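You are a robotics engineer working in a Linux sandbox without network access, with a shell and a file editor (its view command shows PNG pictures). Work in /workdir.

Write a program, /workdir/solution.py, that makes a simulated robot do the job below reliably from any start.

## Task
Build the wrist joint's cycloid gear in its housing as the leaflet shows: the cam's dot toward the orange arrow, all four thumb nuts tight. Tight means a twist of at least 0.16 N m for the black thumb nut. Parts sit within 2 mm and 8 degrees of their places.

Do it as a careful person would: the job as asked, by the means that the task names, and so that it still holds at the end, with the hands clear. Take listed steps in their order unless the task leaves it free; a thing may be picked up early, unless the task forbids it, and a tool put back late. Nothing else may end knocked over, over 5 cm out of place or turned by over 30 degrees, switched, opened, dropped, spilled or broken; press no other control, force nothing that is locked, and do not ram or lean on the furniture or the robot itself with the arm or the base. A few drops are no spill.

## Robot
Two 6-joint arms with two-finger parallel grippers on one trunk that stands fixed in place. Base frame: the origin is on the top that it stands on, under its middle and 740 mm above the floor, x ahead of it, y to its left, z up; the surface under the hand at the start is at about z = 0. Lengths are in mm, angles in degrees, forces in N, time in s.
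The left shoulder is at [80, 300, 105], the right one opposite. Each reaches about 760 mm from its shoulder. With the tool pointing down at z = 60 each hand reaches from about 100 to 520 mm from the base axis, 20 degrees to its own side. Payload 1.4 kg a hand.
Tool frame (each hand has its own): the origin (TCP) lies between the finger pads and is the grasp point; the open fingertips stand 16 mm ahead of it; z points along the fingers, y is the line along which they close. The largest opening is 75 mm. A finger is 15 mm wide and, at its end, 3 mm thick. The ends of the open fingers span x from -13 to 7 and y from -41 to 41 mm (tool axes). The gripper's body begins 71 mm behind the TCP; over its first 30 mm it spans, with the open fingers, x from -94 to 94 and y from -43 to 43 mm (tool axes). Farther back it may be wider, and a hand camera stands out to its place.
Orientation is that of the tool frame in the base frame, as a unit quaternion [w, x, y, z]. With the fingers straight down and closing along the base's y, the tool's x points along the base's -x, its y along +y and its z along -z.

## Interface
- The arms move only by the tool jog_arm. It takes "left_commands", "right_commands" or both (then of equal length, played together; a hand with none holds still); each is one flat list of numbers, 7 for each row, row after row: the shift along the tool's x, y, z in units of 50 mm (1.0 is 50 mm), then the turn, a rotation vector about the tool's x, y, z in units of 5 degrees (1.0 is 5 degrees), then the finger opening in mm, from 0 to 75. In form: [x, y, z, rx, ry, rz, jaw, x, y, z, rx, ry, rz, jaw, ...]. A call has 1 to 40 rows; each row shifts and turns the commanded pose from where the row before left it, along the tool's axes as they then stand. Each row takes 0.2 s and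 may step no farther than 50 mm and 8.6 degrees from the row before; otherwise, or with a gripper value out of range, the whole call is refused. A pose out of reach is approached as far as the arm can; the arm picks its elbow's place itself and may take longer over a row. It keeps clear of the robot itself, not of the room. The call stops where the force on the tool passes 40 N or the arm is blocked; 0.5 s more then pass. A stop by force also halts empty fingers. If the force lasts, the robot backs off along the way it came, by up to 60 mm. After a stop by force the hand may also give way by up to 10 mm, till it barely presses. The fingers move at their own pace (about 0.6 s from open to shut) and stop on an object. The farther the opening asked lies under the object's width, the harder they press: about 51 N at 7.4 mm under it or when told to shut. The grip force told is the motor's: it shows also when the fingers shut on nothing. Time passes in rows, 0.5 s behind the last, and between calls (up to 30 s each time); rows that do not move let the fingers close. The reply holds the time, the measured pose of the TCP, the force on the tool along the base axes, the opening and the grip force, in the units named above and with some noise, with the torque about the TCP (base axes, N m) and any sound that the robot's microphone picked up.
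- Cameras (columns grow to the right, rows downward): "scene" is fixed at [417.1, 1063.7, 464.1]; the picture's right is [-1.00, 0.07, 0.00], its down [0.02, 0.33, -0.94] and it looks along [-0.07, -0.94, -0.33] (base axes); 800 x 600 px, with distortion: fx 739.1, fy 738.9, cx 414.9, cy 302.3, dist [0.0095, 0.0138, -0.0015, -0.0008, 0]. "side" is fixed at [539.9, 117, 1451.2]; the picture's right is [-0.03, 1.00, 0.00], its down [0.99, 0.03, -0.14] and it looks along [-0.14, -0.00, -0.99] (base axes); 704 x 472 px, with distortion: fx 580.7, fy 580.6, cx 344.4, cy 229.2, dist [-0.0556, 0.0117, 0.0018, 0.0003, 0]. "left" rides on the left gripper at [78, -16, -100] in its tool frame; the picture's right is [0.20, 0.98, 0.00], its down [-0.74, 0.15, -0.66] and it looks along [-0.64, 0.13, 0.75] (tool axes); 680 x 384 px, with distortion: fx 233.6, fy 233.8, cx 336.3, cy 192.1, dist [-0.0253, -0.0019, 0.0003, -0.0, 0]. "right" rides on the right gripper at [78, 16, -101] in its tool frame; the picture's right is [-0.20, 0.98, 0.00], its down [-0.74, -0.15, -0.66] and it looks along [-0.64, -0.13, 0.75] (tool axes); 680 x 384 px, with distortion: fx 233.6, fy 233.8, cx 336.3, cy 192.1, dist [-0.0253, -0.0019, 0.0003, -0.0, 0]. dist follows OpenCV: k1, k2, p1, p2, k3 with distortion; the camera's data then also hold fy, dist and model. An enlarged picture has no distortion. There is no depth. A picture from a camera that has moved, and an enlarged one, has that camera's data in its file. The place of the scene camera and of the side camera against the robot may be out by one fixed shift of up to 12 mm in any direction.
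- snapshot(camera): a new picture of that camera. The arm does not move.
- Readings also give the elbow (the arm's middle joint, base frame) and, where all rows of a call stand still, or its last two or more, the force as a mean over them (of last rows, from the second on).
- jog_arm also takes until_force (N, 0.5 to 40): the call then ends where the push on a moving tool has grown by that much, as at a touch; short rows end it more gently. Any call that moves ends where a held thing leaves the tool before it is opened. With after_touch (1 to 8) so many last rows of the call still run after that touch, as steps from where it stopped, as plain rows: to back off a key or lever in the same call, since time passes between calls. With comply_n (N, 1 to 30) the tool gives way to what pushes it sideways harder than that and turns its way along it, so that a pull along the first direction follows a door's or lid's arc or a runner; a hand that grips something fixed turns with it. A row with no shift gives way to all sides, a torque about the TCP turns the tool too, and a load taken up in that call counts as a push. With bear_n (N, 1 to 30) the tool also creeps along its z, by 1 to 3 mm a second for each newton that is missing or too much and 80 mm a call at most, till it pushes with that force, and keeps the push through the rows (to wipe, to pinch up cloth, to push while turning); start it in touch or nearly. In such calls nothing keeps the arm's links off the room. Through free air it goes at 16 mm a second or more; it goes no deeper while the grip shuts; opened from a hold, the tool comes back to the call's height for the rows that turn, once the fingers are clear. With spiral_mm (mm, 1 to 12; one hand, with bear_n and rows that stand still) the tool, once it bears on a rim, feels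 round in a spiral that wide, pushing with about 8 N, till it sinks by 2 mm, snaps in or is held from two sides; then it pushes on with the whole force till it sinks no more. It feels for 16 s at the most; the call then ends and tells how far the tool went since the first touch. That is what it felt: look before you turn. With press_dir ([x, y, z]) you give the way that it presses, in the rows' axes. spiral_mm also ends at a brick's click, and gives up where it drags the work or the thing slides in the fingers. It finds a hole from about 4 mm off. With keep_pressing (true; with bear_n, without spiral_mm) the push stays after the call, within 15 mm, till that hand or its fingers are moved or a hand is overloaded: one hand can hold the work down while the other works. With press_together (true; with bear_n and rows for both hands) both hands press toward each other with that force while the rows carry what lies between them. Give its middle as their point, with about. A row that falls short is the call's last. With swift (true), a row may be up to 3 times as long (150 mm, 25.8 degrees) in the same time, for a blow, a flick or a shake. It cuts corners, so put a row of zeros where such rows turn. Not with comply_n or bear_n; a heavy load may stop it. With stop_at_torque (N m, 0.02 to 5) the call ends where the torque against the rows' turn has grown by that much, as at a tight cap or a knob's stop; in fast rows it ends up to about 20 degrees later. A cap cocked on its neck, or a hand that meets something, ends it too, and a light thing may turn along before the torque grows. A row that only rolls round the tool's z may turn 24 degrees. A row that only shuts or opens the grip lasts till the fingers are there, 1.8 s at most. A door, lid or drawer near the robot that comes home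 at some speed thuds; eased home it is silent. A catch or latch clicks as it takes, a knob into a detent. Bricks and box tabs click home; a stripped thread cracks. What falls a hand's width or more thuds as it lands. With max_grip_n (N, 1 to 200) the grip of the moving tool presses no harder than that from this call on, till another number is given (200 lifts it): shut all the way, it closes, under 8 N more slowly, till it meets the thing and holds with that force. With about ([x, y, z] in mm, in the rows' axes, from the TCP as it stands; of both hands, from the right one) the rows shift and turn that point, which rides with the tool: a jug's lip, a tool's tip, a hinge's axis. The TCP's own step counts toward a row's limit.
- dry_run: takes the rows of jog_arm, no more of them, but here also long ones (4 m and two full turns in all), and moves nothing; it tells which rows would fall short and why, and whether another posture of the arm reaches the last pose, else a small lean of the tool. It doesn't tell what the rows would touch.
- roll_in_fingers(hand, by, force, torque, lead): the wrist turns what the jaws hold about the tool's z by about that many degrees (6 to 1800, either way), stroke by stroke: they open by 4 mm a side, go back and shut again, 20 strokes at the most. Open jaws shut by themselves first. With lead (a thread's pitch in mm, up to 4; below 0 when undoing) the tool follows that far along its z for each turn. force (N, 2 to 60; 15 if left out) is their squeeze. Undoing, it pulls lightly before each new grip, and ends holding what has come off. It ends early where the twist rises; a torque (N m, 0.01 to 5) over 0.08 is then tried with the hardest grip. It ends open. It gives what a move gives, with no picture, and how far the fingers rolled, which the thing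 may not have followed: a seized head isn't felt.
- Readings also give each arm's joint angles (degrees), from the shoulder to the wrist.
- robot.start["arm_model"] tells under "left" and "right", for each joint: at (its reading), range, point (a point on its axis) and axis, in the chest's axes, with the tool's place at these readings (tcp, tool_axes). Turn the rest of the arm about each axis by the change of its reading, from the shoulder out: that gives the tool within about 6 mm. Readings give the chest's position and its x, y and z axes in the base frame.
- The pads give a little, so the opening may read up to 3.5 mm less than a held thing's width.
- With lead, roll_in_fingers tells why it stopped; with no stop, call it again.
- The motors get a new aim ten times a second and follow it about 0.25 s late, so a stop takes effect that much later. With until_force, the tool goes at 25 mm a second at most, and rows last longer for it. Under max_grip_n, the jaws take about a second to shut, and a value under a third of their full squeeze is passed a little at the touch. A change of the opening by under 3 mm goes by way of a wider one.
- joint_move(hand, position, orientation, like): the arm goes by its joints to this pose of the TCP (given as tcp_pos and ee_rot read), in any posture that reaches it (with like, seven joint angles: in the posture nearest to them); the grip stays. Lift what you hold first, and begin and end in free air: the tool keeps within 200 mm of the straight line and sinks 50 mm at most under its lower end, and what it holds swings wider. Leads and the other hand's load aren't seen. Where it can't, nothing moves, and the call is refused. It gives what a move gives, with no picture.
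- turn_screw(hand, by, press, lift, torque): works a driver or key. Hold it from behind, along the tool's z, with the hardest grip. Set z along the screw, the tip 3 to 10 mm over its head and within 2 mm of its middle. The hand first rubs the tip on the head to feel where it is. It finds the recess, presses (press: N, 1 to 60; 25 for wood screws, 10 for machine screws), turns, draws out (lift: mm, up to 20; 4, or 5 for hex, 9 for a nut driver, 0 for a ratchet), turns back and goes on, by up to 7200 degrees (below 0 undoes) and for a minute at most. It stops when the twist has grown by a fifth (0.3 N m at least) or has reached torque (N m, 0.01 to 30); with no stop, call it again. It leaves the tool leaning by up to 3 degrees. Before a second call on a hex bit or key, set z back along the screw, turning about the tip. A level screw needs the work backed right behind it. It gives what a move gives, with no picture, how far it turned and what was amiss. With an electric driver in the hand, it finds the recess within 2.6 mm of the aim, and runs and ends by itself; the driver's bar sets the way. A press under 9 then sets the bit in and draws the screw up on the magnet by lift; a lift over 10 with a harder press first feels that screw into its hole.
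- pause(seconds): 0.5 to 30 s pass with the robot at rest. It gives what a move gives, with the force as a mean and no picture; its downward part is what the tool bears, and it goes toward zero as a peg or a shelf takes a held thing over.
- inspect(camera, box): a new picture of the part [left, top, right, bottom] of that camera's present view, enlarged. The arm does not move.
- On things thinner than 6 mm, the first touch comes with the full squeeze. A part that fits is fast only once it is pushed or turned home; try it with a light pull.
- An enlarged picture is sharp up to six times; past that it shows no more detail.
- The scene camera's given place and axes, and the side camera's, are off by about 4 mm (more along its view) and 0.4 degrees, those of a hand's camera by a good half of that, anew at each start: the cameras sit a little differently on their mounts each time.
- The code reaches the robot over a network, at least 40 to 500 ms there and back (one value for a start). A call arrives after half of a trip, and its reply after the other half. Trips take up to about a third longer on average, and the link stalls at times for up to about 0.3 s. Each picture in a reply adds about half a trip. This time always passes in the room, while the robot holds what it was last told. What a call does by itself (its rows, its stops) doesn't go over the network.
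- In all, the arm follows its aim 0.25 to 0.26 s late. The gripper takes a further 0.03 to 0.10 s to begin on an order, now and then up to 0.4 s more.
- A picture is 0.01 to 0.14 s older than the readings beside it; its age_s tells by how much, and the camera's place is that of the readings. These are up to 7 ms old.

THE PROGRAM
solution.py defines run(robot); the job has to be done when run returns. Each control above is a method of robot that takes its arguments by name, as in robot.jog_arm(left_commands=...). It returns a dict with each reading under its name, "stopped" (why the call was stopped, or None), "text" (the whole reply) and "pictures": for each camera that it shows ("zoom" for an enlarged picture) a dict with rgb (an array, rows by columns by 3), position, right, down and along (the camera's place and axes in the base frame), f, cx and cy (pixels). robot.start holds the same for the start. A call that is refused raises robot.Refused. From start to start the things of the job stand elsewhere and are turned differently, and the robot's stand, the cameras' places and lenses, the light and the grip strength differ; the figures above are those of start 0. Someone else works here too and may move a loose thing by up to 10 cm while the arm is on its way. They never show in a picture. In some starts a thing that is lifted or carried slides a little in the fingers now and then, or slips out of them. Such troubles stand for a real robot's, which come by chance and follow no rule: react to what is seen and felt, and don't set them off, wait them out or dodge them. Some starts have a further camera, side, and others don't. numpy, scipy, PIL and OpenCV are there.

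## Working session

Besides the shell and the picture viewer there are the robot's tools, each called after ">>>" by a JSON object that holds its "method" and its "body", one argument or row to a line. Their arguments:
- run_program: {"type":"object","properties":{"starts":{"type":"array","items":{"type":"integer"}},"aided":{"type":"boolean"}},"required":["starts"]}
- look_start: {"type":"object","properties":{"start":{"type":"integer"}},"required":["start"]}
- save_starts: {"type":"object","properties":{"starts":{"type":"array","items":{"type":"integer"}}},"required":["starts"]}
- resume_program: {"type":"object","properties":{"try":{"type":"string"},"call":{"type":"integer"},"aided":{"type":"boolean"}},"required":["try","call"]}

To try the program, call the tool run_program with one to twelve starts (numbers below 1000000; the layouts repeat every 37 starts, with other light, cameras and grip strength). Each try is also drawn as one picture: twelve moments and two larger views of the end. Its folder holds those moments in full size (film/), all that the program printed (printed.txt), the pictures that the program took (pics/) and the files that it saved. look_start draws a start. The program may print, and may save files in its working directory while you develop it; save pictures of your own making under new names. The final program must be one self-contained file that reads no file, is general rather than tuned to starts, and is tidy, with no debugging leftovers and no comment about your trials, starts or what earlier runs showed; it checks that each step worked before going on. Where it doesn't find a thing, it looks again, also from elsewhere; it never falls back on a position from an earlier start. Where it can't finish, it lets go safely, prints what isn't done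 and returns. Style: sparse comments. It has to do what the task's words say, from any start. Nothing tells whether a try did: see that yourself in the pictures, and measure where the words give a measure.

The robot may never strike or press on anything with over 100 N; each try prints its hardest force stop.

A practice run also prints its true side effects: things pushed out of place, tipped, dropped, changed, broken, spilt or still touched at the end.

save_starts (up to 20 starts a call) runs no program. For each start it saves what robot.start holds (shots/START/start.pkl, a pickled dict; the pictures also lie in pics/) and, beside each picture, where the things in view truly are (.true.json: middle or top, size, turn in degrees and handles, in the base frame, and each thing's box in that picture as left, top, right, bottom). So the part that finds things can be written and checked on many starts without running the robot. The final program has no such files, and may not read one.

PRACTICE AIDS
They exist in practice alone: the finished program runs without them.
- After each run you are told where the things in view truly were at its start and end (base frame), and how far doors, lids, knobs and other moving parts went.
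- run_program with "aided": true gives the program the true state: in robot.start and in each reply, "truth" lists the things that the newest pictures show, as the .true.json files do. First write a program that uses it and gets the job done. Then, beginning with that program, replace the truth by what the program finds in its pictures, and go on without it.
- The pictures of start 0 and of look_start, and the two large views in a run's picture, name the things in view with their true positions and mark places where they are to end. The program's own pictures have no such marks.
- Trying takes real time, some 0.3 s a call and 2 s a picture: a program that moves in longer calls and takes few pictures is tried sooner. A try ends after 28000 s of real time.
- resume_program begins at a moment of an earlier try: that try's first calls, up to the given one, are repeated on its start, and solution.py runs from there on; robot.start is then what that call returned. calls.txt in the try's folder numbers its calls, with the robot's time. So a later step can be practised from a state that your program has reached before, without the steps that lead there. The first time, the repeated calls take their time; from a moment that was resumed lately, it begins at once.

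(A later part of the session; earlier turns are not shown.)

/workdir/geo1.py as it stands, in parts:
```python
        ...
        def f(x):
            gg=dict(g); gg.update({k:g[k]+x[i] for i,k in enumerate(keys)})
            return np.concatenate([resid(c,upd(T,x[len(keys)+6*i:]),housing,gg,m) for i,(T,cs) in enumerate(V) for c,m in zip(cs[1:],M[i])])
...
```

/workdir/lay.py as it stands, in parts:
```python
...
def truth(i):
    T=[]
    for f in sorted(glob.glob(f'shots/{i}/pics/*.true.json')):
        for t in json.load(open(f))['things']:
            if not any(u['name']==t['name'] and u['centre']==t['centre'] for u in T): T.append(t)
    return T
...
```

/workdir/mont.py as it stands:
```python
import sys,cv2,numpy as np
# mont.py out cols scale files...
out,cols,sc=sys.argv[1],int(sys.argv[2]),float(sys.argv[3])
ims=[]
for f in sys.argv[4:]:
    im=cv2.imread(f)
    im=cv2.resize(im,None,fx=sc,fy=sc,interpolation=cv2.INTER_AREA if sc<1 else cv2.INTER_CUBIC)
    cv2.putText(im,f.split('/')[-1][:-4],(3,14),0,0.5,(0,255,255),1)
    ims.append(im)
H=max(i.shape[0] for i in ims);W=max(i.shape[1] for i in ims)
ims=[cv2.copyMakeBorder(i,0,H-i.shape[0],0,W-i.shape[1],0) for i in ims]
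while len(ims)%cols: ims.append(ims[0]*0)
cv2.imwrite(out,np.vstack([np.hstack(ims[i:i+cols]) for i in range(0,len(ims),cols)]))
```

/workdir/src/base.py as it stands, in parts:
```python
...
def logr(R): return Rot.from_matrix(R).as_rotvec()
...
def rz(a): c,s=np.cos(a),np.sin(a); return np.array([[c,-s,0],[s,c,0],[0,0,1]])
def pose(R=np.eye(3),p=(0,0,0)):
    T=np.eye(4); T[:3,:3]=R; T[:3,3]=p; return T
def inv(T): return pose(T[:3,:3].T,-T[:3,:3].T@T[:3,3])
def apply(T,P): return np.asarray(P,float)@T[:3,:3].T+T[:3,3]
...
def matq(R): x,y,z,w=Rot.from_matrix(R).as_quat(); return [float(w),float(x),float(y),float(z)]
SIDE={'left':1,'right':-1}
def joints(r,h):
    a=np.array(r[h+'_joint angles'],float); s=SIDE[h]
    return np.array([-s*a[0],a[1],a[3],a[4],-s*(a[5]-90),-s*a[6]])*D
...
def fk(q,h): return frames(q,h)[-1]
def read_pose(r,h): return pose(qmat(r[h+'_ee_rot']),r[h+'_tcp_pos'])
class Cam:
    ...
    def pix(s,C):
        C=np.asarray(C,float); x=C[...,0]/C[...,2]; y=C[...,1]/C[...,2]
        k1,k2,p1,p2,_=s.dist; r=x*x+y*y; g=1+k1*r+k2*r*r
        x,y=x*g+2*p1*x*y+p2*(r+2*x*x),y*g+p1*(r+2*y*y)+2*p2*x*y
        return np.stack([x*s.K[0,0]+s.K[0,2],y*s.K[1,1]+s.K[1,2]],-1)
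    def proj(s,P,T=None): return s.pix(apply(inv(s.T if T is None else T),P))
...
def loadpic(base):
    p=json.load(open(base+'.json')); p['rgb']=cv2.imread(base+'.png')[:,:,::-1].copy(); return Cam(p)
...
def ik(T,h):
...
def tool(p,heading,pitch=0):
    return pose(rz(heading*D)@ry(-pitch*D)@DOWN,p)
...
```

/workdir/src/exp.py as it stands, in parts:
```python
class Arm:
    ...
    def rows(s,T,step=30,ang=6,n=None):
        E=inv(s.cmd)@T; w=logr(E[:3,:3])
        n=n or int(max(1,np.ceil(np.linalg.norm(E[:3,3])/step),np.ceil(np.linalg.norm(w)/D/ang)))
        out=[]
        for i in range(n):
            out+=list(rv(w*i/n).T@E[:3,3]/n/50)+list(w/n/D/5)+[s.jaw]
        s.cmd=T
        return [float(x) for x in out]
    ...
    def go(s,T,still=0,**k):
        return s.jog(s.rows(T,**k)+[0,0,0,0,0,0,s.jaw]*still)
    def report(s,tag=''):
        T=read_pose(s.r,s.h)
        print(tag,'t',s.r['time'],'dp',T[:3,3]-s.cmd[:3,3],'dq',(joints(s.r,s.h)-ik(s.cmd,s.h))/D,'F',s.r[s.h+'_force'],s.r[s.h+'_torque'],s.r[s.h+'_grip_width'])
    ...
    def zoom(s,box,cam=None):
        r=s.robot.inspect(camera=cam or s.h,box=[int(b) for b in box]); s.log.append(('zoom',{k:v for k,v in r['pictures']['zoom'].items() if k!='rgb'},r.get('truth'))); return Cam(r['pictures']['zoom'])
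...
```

```bash
cd /workdir; cat > geo4.py <<'E'
from geo1 import *
from lay import truth
out=pickle.load(open('calib.pkl','rb')); Hs={}
for st,(h,data) in out.items():
    data=[d for d in data if d['q']>.6]
    Rl=np.array([t['centre'] for t in truth(st) if 'roller' in t['name']])
    E=data[0]['cam']@data[0]['T']; yaw=np.arctan2(E[1,0],E[0,0]); obs=[]
    for d in data:
        c=loadpic(d['file'][:-4]); f=c.rgb.astype('f')
        m=(f[...,0]-f[...,2]>8)&(f[...,1]>.68*f[...,0])&(f[...,2]<.75*f[...,1])
        n,l,s,ce=cv2.connectedComponentsWithStats(cv2.morphologyEx(m.astype('u1'),cv2.MORPH_CLOSE,np.ones((5,5))))
        ce=np.array([s[i,:2]+(s[i,2:4]-1)/2 for i in range(1,n) if s[i,4]>40])
        obs.append((c,d['T'],ce))
    x=np.r_[E[0,3],E[1,3],52,yaw/D]
    for gate in (25,12,6,3,2):
        def pr(x,c,T): 
            C=apply(T@inv(pose(rz(x[3]*D),x[:3])),Rl); uv=c.pix(C); uv[(C[:,2]<50)|(np.abs(C[:,0]/C[:,2])>1.4)]=1e4; return uv
        A=[]
        for c,T,ce in obs:
            if not len(ce): A.append(([],np.zeros((0,2)))); continue
            dd=np.linalg.norm(pr(x,c,T)[:,None]-ce[None],axis=2); k=np.nonzero(dd.min(1)<gate)[0]; A.append((k,ce[dd.argmin(1)[k]]))
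        r=least_squares(lambda x:np.concatenate([(pr(x,c,T)[k]-u).ravel() for (c,T,_),(k,u) in zip(obs,A)]),x,loss='cauchy',f_scale=gate/3); x=r.x
    print(st,x,len(r.fun)//2,r.fun.std()); H=pose(rz(x[3]*D),x[:3]); Hs[st]=H
    for d in data[::2]:
        Tr=read_pose(d['r'],h); Tt=H@inv(d['T'])@inv(inv(Tr)@d['cam'])
        print('   true-read',Tt[:3,3]-Tr[:3,3],logr(Tt[:3,:3]@Tr[:3,:3].T)/D,' in tool',(inv(Tr)@Tt)[:3,3],'q',joints(d['r'],h)/D)
pickle.dump(Hs,open('Hs.pkl','wb'))
E
time python3 geo4.py
```

```text
0 [ 357.09  123.76   53.92 -135.23] 49 0.5161178162259409
   true-read [ 0.95  0.81 -0.23] [ 2.92 -3.02  1.05]  in tool [-0.36  1.19  0.3 ] q [-31.3  12.5  84.5  73.1  -0.1  -0.3]
   true-read [0.34 6.   0.2 ] [ 1.91 -2.7   1.92]  in tool [ 2.46  5.31 -1.38] q [-31.2 -27.3 108.8  73.3  -0.   -0. ]
   true-read [2.32 1.78 2.77] [ 1.43 -3.    1.07]  in tool [ 2.49  1.92 -2.52] q [-35.5   7.9  91.5  70.7  -1.4  77.2]
   true-read [ 0.77  2.98 -4.18] [ 4.02 -2.28 -0.01]  in tool [0.89 4.19 2.93] q [-21.4  13.8  87.6  81.8  19.5  10.4]
   true-read [ 0.62  0.57 -2.72] [ 3.54 -2.18  1.21]  in tool [-0.81  0.36  2.71] q [-26.3   7.7  91.5  71.    1.7 -77. ]
   true-read [ 1.33  1.56 -0.09] [ 2.87 -2.91  1.19]  in tool [-0.32  2.02  0.15] q [-31.   11.7  85.2  73.2  -0.   -0.3]
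   true-read [0.95 1.22 0.19] [ 2.94 -2.91  1.19]  in tool [-0.22  1.53 -0.15] q [-31.   11.7  85.   73.2  -0.1  -0.2]
1 [315.81  89.51  53.09 -90.03] 36 0.7846076314140827
   true-read [-3.72  5.85 -1.26] [1.55 0.51 0.8 ]  in tool [6.72 2.09 0.13] q [-39.7  10.4  87.2  72.8   0.3   0.2]
   true-read [-6.64  7.39 -3.38] [1.43 0.64 0.62]  in tool [10.34  1.37 -1.12] q [-39.8 -29.4 109.9  74.6   0.4   0.3]
   true-read [ 1.95 10.49 -1.63] [1.25 0.87 0.84]  in tool [ 9.99 -3.98  0.83] q [-44.6   6.3  92.9  71.1  -1.5  76.8]
   true-read [-1.15  4.95  0.61] [1.5  0.53 0.43]  in tool [ 4.08  2.65 -1.61] q [-30.   12.4  89.6  81.6  19.6  11. ]
   true-read [-0.86  0.76 -2.26] [1.84 0.37 0.85]  in tool [0.17 1.53 2.02] q [-35.3   5.8  93.6  70.5   1.5 -76.9]
   true-read [-3.27  6.76 -1.19] [1.35 0.4  0.91]  in tool [ 6.95  3.08 -0.03] q [-40.1   9.9  87.3  72.8  -0.2  -0.2]
   true-read [-3.62  6.37 -1.04] [1.45 0.45 0.87]  in tool [ 6.94  2.55 -0.14] q [-40.3   9.8  87.7  72.7  -0.1  -0.2]
7 [ 371.43 -138.67   55.19  -45.05] 38 0.6054342286056307
   true-read [  0.18 -10.16  -5.29] [-2.    3.3   0.51]  in tool [ 5.44 -9.09  4.38] q [28.3 13.7 82.7 73.9 -0.3  0.2]
   true-read [ -1.81 -10.35  -9.61] [-2.05  3.19  0.71]  in tool [ 9.94 -8.24  5.98] q [ 28.8 -26.2 108.1  73.3   0.1   0.3]
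   true-read [-0.66 -8.78 -7.8 ] [-2.41  3.33  0.54]  in tool [-6.49 -7.04  6.83] q [24.   9.5 89.5 71.4 -1.3 77. ]
   true-read [  4.22 -11.97  -1.74] [-2.67  2.91  0.33]  in tool [  1.87 -11.23   5.87] q [37.9 15.1 86.3 82.  19.5 10.6]
   true-read [ -1.   -10.36  -8.68] [-1.89  3.33  0.63]  in tool [9.56 5.88 7.6 ] q [ 32.7   8.8  90.2  70.9   1.3 -77.2]
   true-read [-0.01 -9.5  -4.97] [-2.08  3.3   0.71]  in tool [ 5.37 -8.31  4.12] q [28.5 12.8 83.7 73.4  0.1 -0.3]
   true-read [-0.06 -9.52 -5.53] [-2.07  3.21  0.59]  in tool [ 5.5  -8.31  4.67] q [28.2 13.  83.4 73.7  0.1 -0.4]
2 [ 315.53 -210.12   53.91  -90.16] 51 0.598692454412174
   true-read [-6.73  9.34  7.1 ] [ 2.34 -5.38 -2.  ]  in tool [ 2.06 11.05 -7.52] q [18.5 -1.4 99.4 71.8 -0.3 -0.3]
   true-read [-2.66 11.35 10.58] [ 1.08 -5.7  -1.98]  in tool [ 11.11   4.72 -10.11] q [ 12.9  -4.7 104.1  71.   -1.7  75. ]
   true-read [-9.79 15.55 -0.25] [ 3.26 -5.54 -2.23]  in tool [ 4.35 16.87 -5.84] q [ 30.6   1.3 102.2  80.6  19.5  12.7]
   true-read [-6.44  7.45  8.96] [ 2.99 -4.73 -1.86]  in tool [-8.53  3.54 -9.58] q [ 24.4  -4.9 104.4  70.8   1.7 -75.2]
   true-read [-7.35 10.3   6.77] [ 2.32 -5.43 -1.82]  in tool [ 2.43 12.11 -7.31] q [18.9 -1.3 99.4 72.1  0.1  0. ]
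   true-read [-6.67  9.63  6.88] [ 2.32 -5.44 -1.97]  in tool [ 2.04 11.25 -7.35] q [18.7 -1.3 99.8 71.8  0.1  0. ]
real	0m2.186s
user	0m2.262s
sys	0m0.132s
```

```bash
cd /workdir
cat > e3.py <<'E'
def run(robot):
    sc=round(float(robot.start['pictures']['scene']['position'][0]),1)
    h='left' if sc in(417.1,142.1) else 'right'
    A=Arm(robot,h); c=Cam(robot.start['pictures']['scene']); seen=set()
    for t in robot.start['truth']:
        if t['name'] in seen or sc!=417.1: continue
        seen.add(t['name']); u=c.proj(t['centre']); A.zoom([u[0]-66,u[1]-50,u[0]+66,u[1]+50],'scene')
    T=tool([360,300*SIDE[h],130],0,20)
    r=robot.joint_move(hand=h,position=list(T[:3,3]),orientation=matq(T[:3,:3])); A.cmd=T; A.r=r; A.report('jm')
    A.zoom([240,110,430,217])
    for b in ([213,120,326,184],[343,135,456,199]): A.zoom(b)
    rng=np.random.default_rng(0); q0=ik(T,h); q=q0.copy()
    for i in range(70):
        q=q0+.7*(q-q0)+rng.normal(size=6)*D*rng.choice([.1,.3,.8])*(i%10!=9)
        if i%10==9: q=ik(A.cmd,h)
        A.go(fk(q,h))
    for i in range(6):
        A.go(pose(p=(0,0,-6))@A.cmd)
    pickle.dump(A.log,open('log.pkl','wb'))
E
cat src/base.py src/exp.py e3.py > solution.py
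```

```text
(no output)
```

>>> {"method": "run_program", "body": {
  "starts": [0,2],
  "aided": true
}}

```text
start 0: the program ran to its end; ended at 83 s after 87 calls; force stops 0; side effects: none; picture: runs/006_start0/film.png
truly, at the start (base frame, mm): eccentric cam middle [398.0, 217.0, 9.0], turned 151.0 degrees; bronze roller middle [437.0, 53.0, 8.0], turned 129.0 degrees; bronze roller middle [470.0, 155.0, 8.0], turned -99.0 degrees; bronze roller middle [725.0, 194.0, 8.0], turned -50.0 degrees; bronze roller middle [533.0, 258.0, 8.0], turned -103.0 degrees; bronze roller middle [496.0, 249.0, 8.0], turned -144.0 degrees; bronze roller middle [528.0, 340.0, 8.0], turned 64.0 degrees; bronze roller middle [295.0, 211.0, 8.0], turned -171.0 degrees; bronze roller middle [572.0, 398.0, 8.0], turned -78.0 degrees; cycloid disc middle [265.0, 296.0, 12.0], turned 118.0 degrees; output flange middle [90.0, 129.0, 20.0], turned 153.0 degrees; ball bearing middle [300.0, -251.0, 5.0], turned -135.0 degrees; gear cover middle [257.0, -53.0, 11.0], turned -133.0 degrees; black thumb nut middle [81.0, 27.0, 8.0], turned -90.0 degrees; black thumb nut middle [86.0, -72.0, 8.0], turned 84.0 degrees; black thumb nut middle [232.0, -201.0, 8.0], turned -112.0 degrees
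truly, at the end (base frame, mm): eccentric cam middle [398.0, 217.0, 9.0], turned 151.0 degrees; bronze roller middle [437.0, 53.0, 8.0], turned 129.0 degrees; bronze roller middle [470.0, 155.0, 8.0], turned -99.0 degrees; bronze roller middle [725.0, 194.0, 8.0], turned -50.0 degrees; bronze roller middle [533.0, 258.0, 8.0], turned -103.0 degrees; bronze roller middle [496.0, 249.0, 8.0], turned -144.0 degrees; bronze roller middle [528.0, 340.0, 8.0], turned 64.0 degrees; bronze roller middle [295.0, 211.0, 8.0], turned -171.0 degrees; bronze roller middle [572.0, 398.0, 8.0], turned -78.0 degrees; cycloid disc middle [265.0, 296.0, 12.0], turned 118.0 degrees; output flange middle [90.0, 129.0, 20.0], turned 153.0 degrees; ball bearing middle [300.0, -251.0, 5.0], turned -135.0 degrees; gear cover middle [257.0, -53.0, 11.0], turned -133.0 degrees; black thumb nut middle [81.0, 27.0, 8.0], turned -90.0 degrees; black thumb nut middle [86.0, -72.0, 8.0], turned 84.0 degrees; black thumb nut middle [232.0, -201.0, 8.0], turned -112.0 degrees
jm t 4.5 dp [ 1.7 -0.6  0. ] dq [-0.1   0.34 -0.3  -0.03  0.   -0.2 ] F [1.1, 0.5, 0.1] [0.02, 0.01, -0.03] 75.1

start 2: the program ran to its end; ended at 74 s after 80 calls; force stops 0; side effects: none; picture: runs/006_start2/film.png
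truly, at the start (base frame, mm): eccentric cam middle [294.0, -69.0, 9.0], turned 171.0 degrees; bronze roller middle [322.0, -10.0, 8.0], turned -15.0 degrees; bronze roller middle [260.0, 78.0, 8.0], turned 89.0 degrees; bronze roller middle [388.0, 123.0, 8.0], turned -177.0 degrees; bronze roller middle [423.0, -203.0, 8.0], turned 105.0 degrees; bronze roller middle [401.0, -11.0, 8.0], turned -49.0 degrees; bronze roller middle [234.0, -109.0, 8.0], turned -25.0 degrees; bronze roller middle [386.0, 73.0, 8.0], turned 143.0 degrees; bronze roller middle [358.0, -111.0, 8.0], turned -125.0 degrees; cycloid disc middle [58.0, -128.0, 12.0], turned -4.0 degrees; output flange middle [165.0, -184.0, 20.0], turned 4.0 degrees; ball bearing middle [524.0, -463.0, 5.0], turned 157.0 degrees; gear cover middle [274.0, -397.0, 11.0], turned -156.0 degrees; black thumb nut middle [145.0, -436.0, 8.0], turned -133.0 degrees; black thumb nut middle [401.0, -376.0, 8.0], turned 166.0 degrees; black thumb nut middle [422.0, -468.0, 8.0], turned 53.0 degrees
truly, at the end (base frame, mm): eccentric cam middle [294.0, -69.0, 9.0], turned 171.0 degrees; bronze roller middle [322.0, -10.0, 8.0], turned -15.0 degrees; bronze roller middle [260.0, 78.0, 8.0], turned 89.0 degrees; bronze roller middle [388.0, 123.0, 8.0], turned -177.0 degrees; bronze roller middle [423.0, -203.0, 8.0], turned 105.0 degrees; bronze roller middle [401.0, -11.0, 8.0], turned -49.0 degrees; bronze roller middle [234.0, -109.0, 8.0], turned -25.0 degrees; bronze roller middle [386.0, 73.0, 8.0], turned 143.0 degrees; bronze roller middle [358.0, -111.0, 8.0], turned -125.0 degrees; cycloid disc middle [58.0, -128.0, 12.0], turned -4.0 degrees; output flange middle [165.0, -184.0, 20.0], turned 4.0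 degrees; ball bearing middle [524.0, -463.0, 5.0], turned 157.0 degrees; gear cover middle [274.0, -397.0, 11.0], turned -156.0 degrees; black thumb nut middle [145.0, -436.0, 8.0], turned -133.0 degrees; black thumb nut middle [401.0, -376.0, 8.0], turned 166.0 degrees; black thumb nut middle [422.0, -468.0, 8.0], turned 53.0 degrees
jm t 1.3 dp [3.  0.2 0.1] dq [ 0.    0.44 -0.3  -0.33 -0.1   0.1 ] F [2.5, 0.2, 0.6] [0.02, 0.0, -0.03] 75.1
```

```bash
cd /workdir; cat > t2.py <<'E'
import sys; sys.path.insert(0,'src')
from base import *
ims=[]
for st,h in ((0,'left'),(2,'right')):
    log=[e for e in pickle.load(open(f'runs/006_start{st}/log.pkl','rb')) if e[0]=='jog']
    C=np.array([ik(e[1],h) for e in log])/D; Q=np.array([ik(read_pose(e[2],h),h) for e in log])/D
    im=np.full((900,900,3),255,'u1')
    for j in range(6):
        m=C[:70,j].mean(); P=lambda i,v:(int(10+i*11.5),int(75+150*j-(v-m)*35))
        for i in range(len(C)-1):
            cv2.line(im,P(i,C[i,j]),P(i+1,C[i+1,j]),(255,0,0),1,16); cv2.line(im,P(i,Q[i,j]),P(i+1,Q[i+1,j]),(0,0,255),1,16); cv2.circle(im,P(i,Q[i,j]),2,(0,0,255),-1)
        def sim(x): return np.clip(Q[:-1,j],C[1:,j]+x[0]-x[1],C[1:,j]+x[0]+x[1])-Q[1:,j]
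        r=least_squares(sim,[0,.2]); print(st,j,r.x.round(3),r.fun.std().round(3))
    ims.append(im)
cv2.imwrite('v/a.png',np.hstack(ims))
E
python3 t2.py; python3 mont.py v/b.png 4 0.62 runs/006_start0/pics/*zoom.png
```

```text
0 0 [0.024 0.069] 0.114
0 1 [-0.06   0.203] 0.12
0 2 [0.146 0.153] 0.15
0 3 [-0.     0.114] 0.126
0 4 [0.073 0.166] 0.145
0 5 [0.052 0.126] 0.149
2 0 [0.01  0.158] 0.138
2 1 [-1.856  2.023] 0.372
2 2 [-0.985  1.325] 0.329
2 3 [1.203 1.379] 0.398
2 4 [0.041 0.153] 0.155
2 5 [0.001 0.079] 0.127
```

View /workdir/v/a.png

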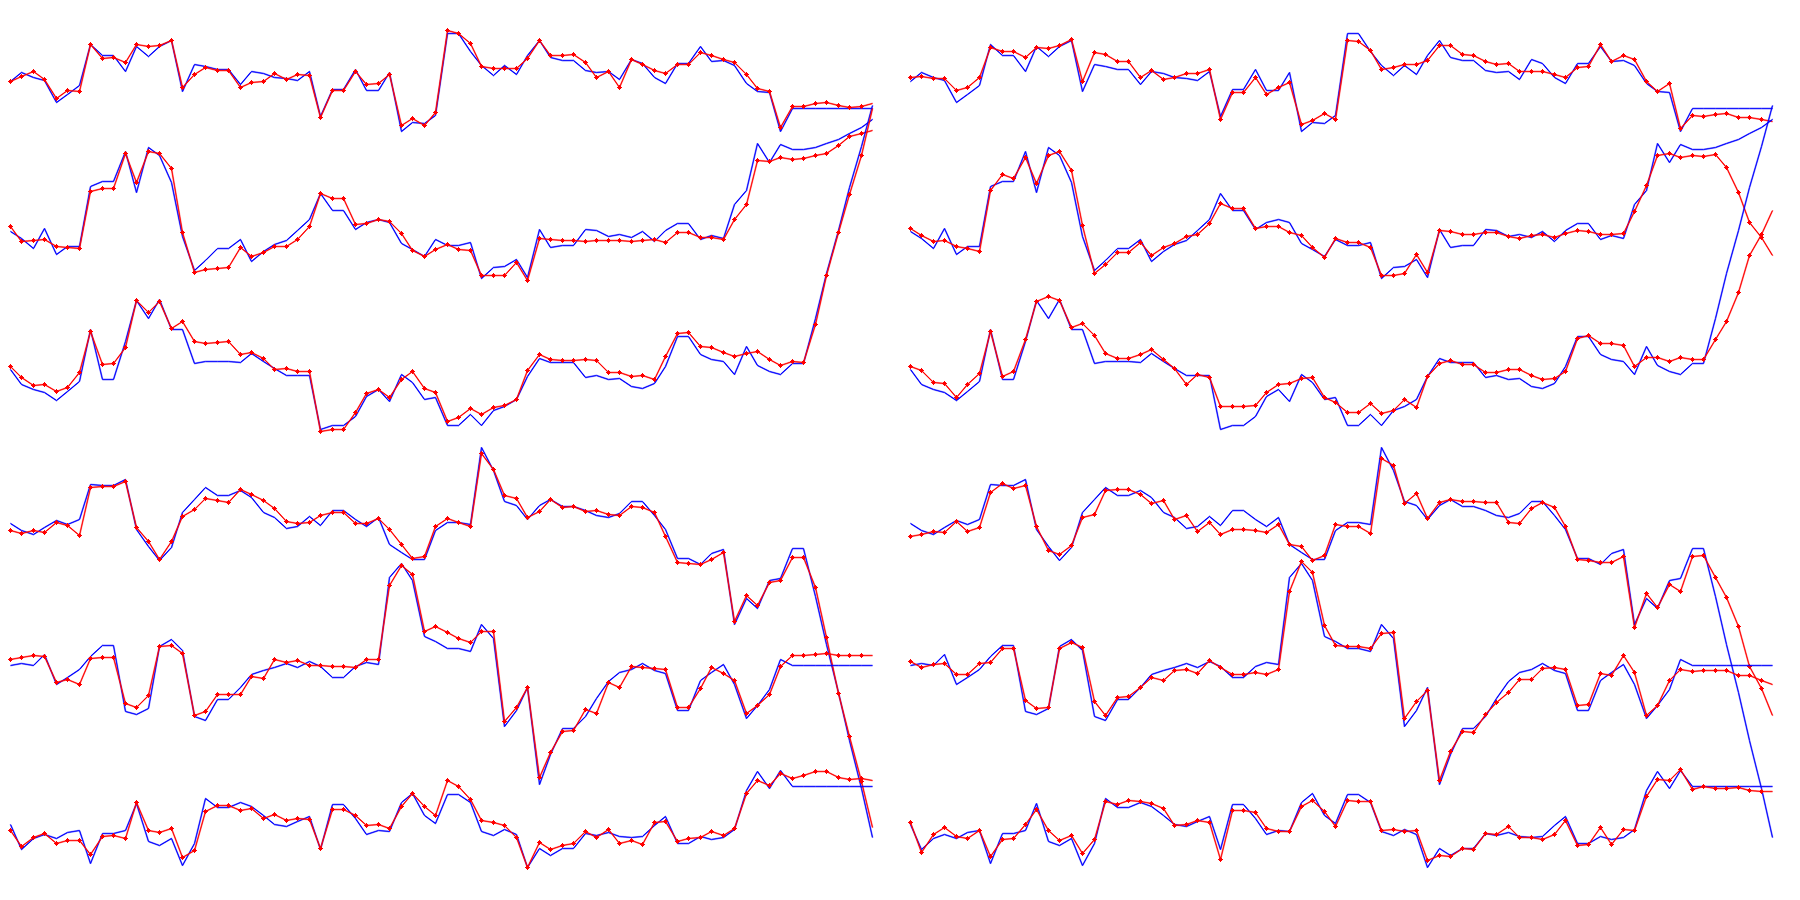

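View /workdir/v/b.png

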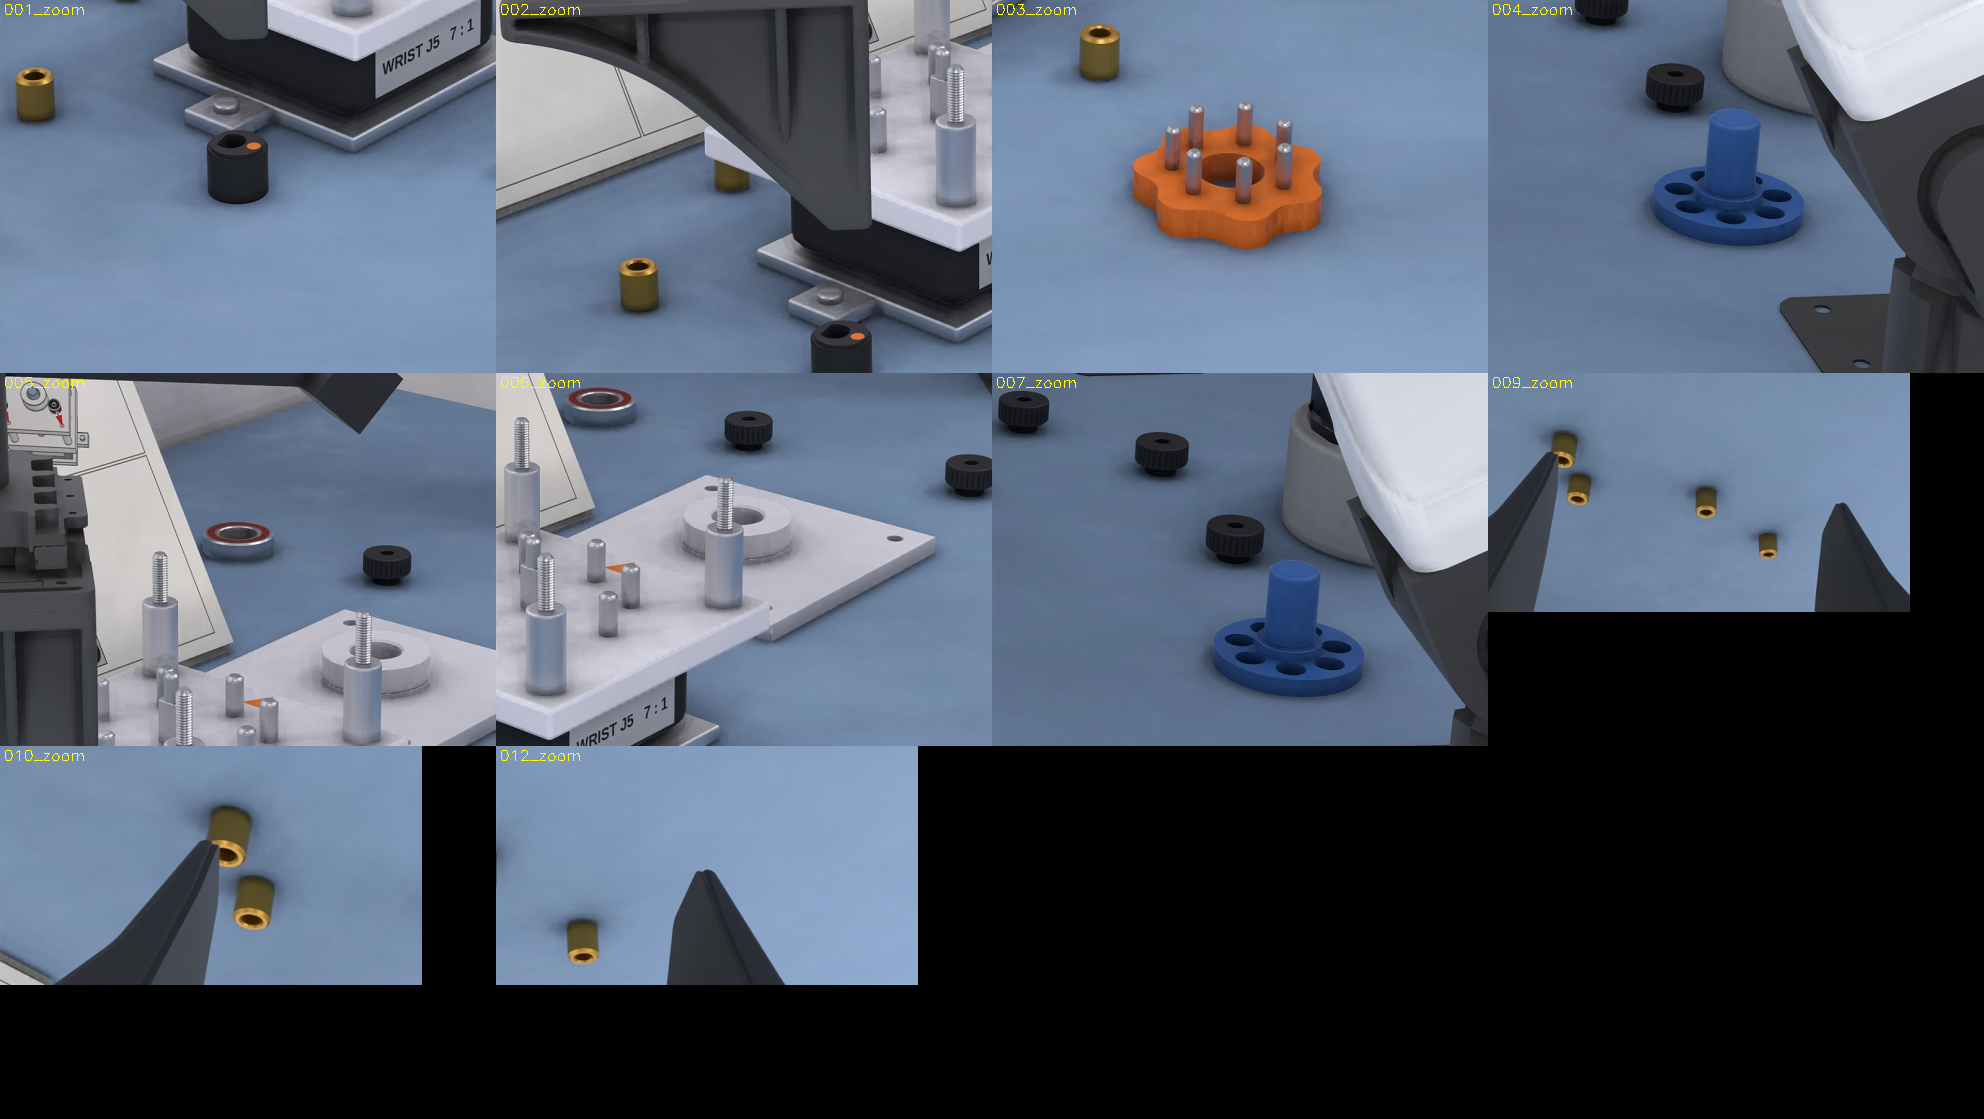

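```bash
cd /workdir; cat > t3.py <<'E'
import sys; sys.path.insert(0,'src')
from base import *
np.set_printoptions(precision=2,suppress=True,linewidth=200)
im=np.full((600,1800,3),255,'u1')
for k,(st,h) in enumerate(((0,'left'),(2,'right'))):
    log=[e for e in pickle.load(open(f'runs/006_start{st}/log.pkl','rb')) if e[0]=='jog']
    C=np.array([ik(e[1],h) for e in log])/D; Q=np.array([ik(read_pose(e[2],h),h) for e in log])/D
    P=np.array([e[2][h+'_tcp_pos'] for e in log]); PC=np.array([e[1][:3,3] for e in log])
    print('zero steps',[ (P[i]-P[i-1]).round(1).tolist() for i in range(9,70,10)])
    print('descent',(P-PC)[69:].round(1).tolist(), [e[2][h+'_force'] for e in log[70:]])
    for j in range(6):
        o=np.array([150+300*j,150+300*k]); cv2.line(im,o-[140,0],o+[140,0],(200,200,200)); cv2.line(im,o-[0,140],o+[0,140],(200,200,200));cv2.line(im,o-[140,-140],o+[140,-140],(200,200,200))
        for i in range(1,70):
            x=C[i,j]-Q[i-1,j]; y=Q[i,j]-Q[i-1,j]
            cv2.circle(im,(o+np.clip([x*120,-y*120],-145,145)).astype(int),2,(0,0,255) if C[i,j]>C[i-1,j] else (255,0,0),-1)
cv2.imwrite('v/a.png',im)
E
python3 t3.py
```

```text
zero steps [[0.0, 0.1, -0.1], [0.1, 0.0, -0.2], [0.0, 0.0, 0.0], [-0.1, 0.0, 0.1], [0.0, 0.2, 0.1], [0.0, -0.1, -0.1], [0.1, 0.0, 0.0]]
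descent [[0.8, -0.3, 1.3], [-0.4, 0.2, 1.9], [-0.6, 0.3, 1.6], [0.4, -0.1, 1.2], [0.4, -0.4, 1.2], [0.5, -0.3, 2.2], [-0.6, 0.1, 1.9]] [[-0.4, -1.3, 0.9], [0.3, -0.2, 0.6], [-1.2, 0.1, 0.1], [-0.2, 1.0, 0.6], [0.6, -0.3, 1.5], [0.2, 0.1, 0.7]]
zero steps [[0.0, 0.1, 0.0], [0.0, 0.0, 0.0], [0.0, -0.1, 0.0], [0.0, -0.1, 0.0], [0.0, -0.2, 0.0], [-0.2, 0.2, -0.2], [-0.1, -0.2, 0.1]]
descent [[0.2, -0.8, 0.4], [0.3, -0.5, 3.7], [0.4, -0.4, 9.4], [0.1, -0.6, 15.2], [0.1, -0.6, 20.8], [0.0, -0.5, 26.4], [0.1, -0.4, 31.9]] [[-0.6, -1.2, 4.8], [-2.3, -1.2, 7.6], [-2.1, -2.3, 10.4], [-3.8, -2.6, 11.7], [-5.3, -2.8, 16.7], [-6.8, -2.8, 19.2]]
```

View /workdir/v/a.png

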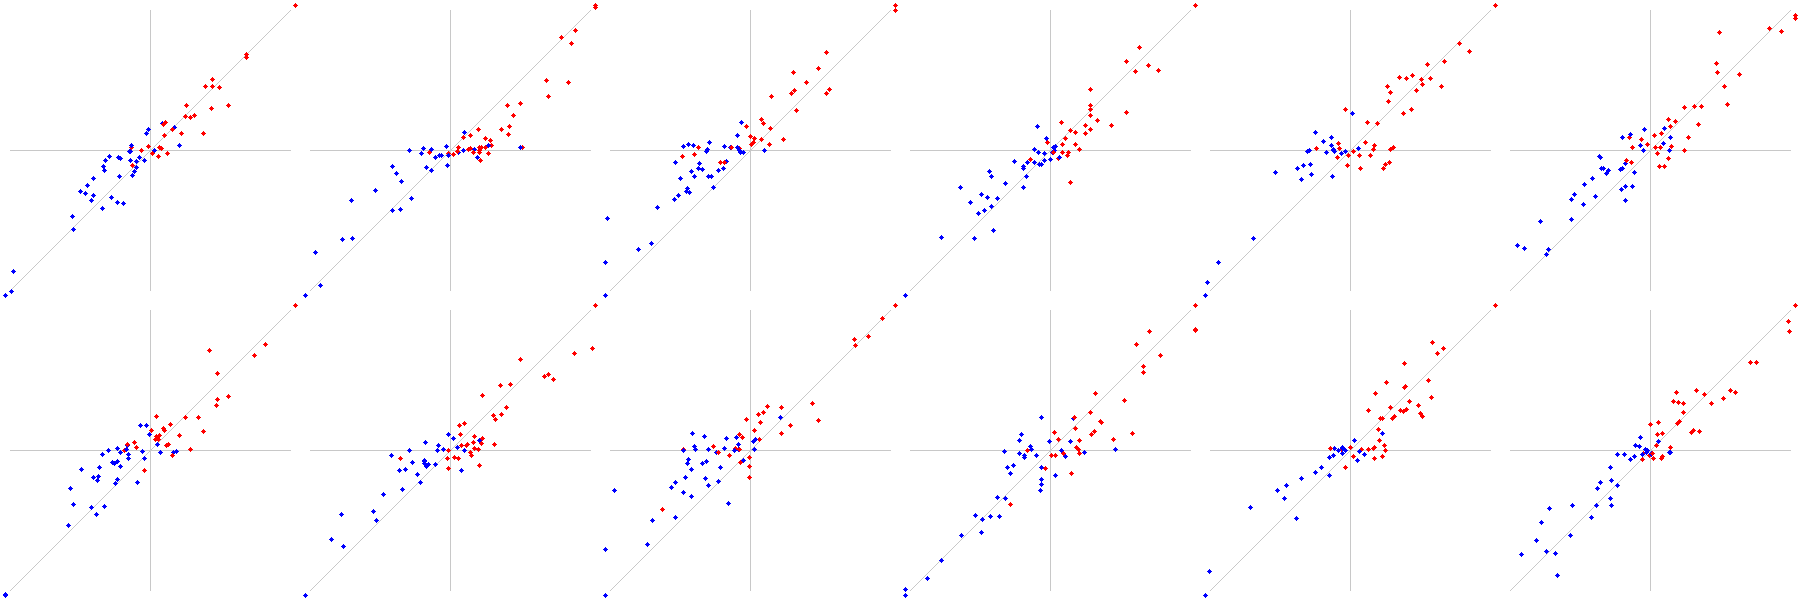

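```bash
cd /workdir
cat > e4.py <<'E'
def both(robot,arms,qs):
    paths=[]
    n=1
    while True:
        paths=[[fk(ik(A.cmd,A.h)+(q-ik(A.cmd,A.h))*i/n,A.h) for i in range(n+1)] for A,q in zip(arms,qs)]
        if all(np.linalg.norm(a[:3,3]-b[:3,3])<45 and np.linalg.norm(logr(a[:3,:3].T@b[:3,:3]))<8.4*D for P in paths for a,b in zip(P,P[1:])): break
        n+=1
    k={A.h+'_commands':sum((A.rows(p,n=1) for p in P[1:]),[])+[0,0,0,0,0,0,75] for A,P in zip(arms,paths)}
    r=robot.jog_arm(**k)
    if r['stopped'] or 'out of reach' in r['text']: print([l for l in r['text'].split('\n') if 'reach' in l or 'stop' in l])
    return r
def run(robot):
    arms=[Arm(robot,h) for h in SIDE]; out=[]
    hi=[-15,92,83,0,0]; lo=[-22,117,85,0,0]
    both(robot,arms,[np.array([0]+hi)*D]*2)
    for a,q in ((-60,hi),(-22,hi),(22,hi),(60,hi),(58,lo),(0,lo),(-58,lo)):
        r=both(robot,arms,[np.array([a]+q)*D]*2)
        for h in SIDE:
            out.append((h,{k:v for k,v in r.items() if k!='pictures'},robot.snapshot(camera=h)['pictures'][h]))
    pickle.dump(out,open('survey.pkl','wb'))
E
cat src/base.py src/exp.py e4.py > solution.py
```

```text
(no output)
```

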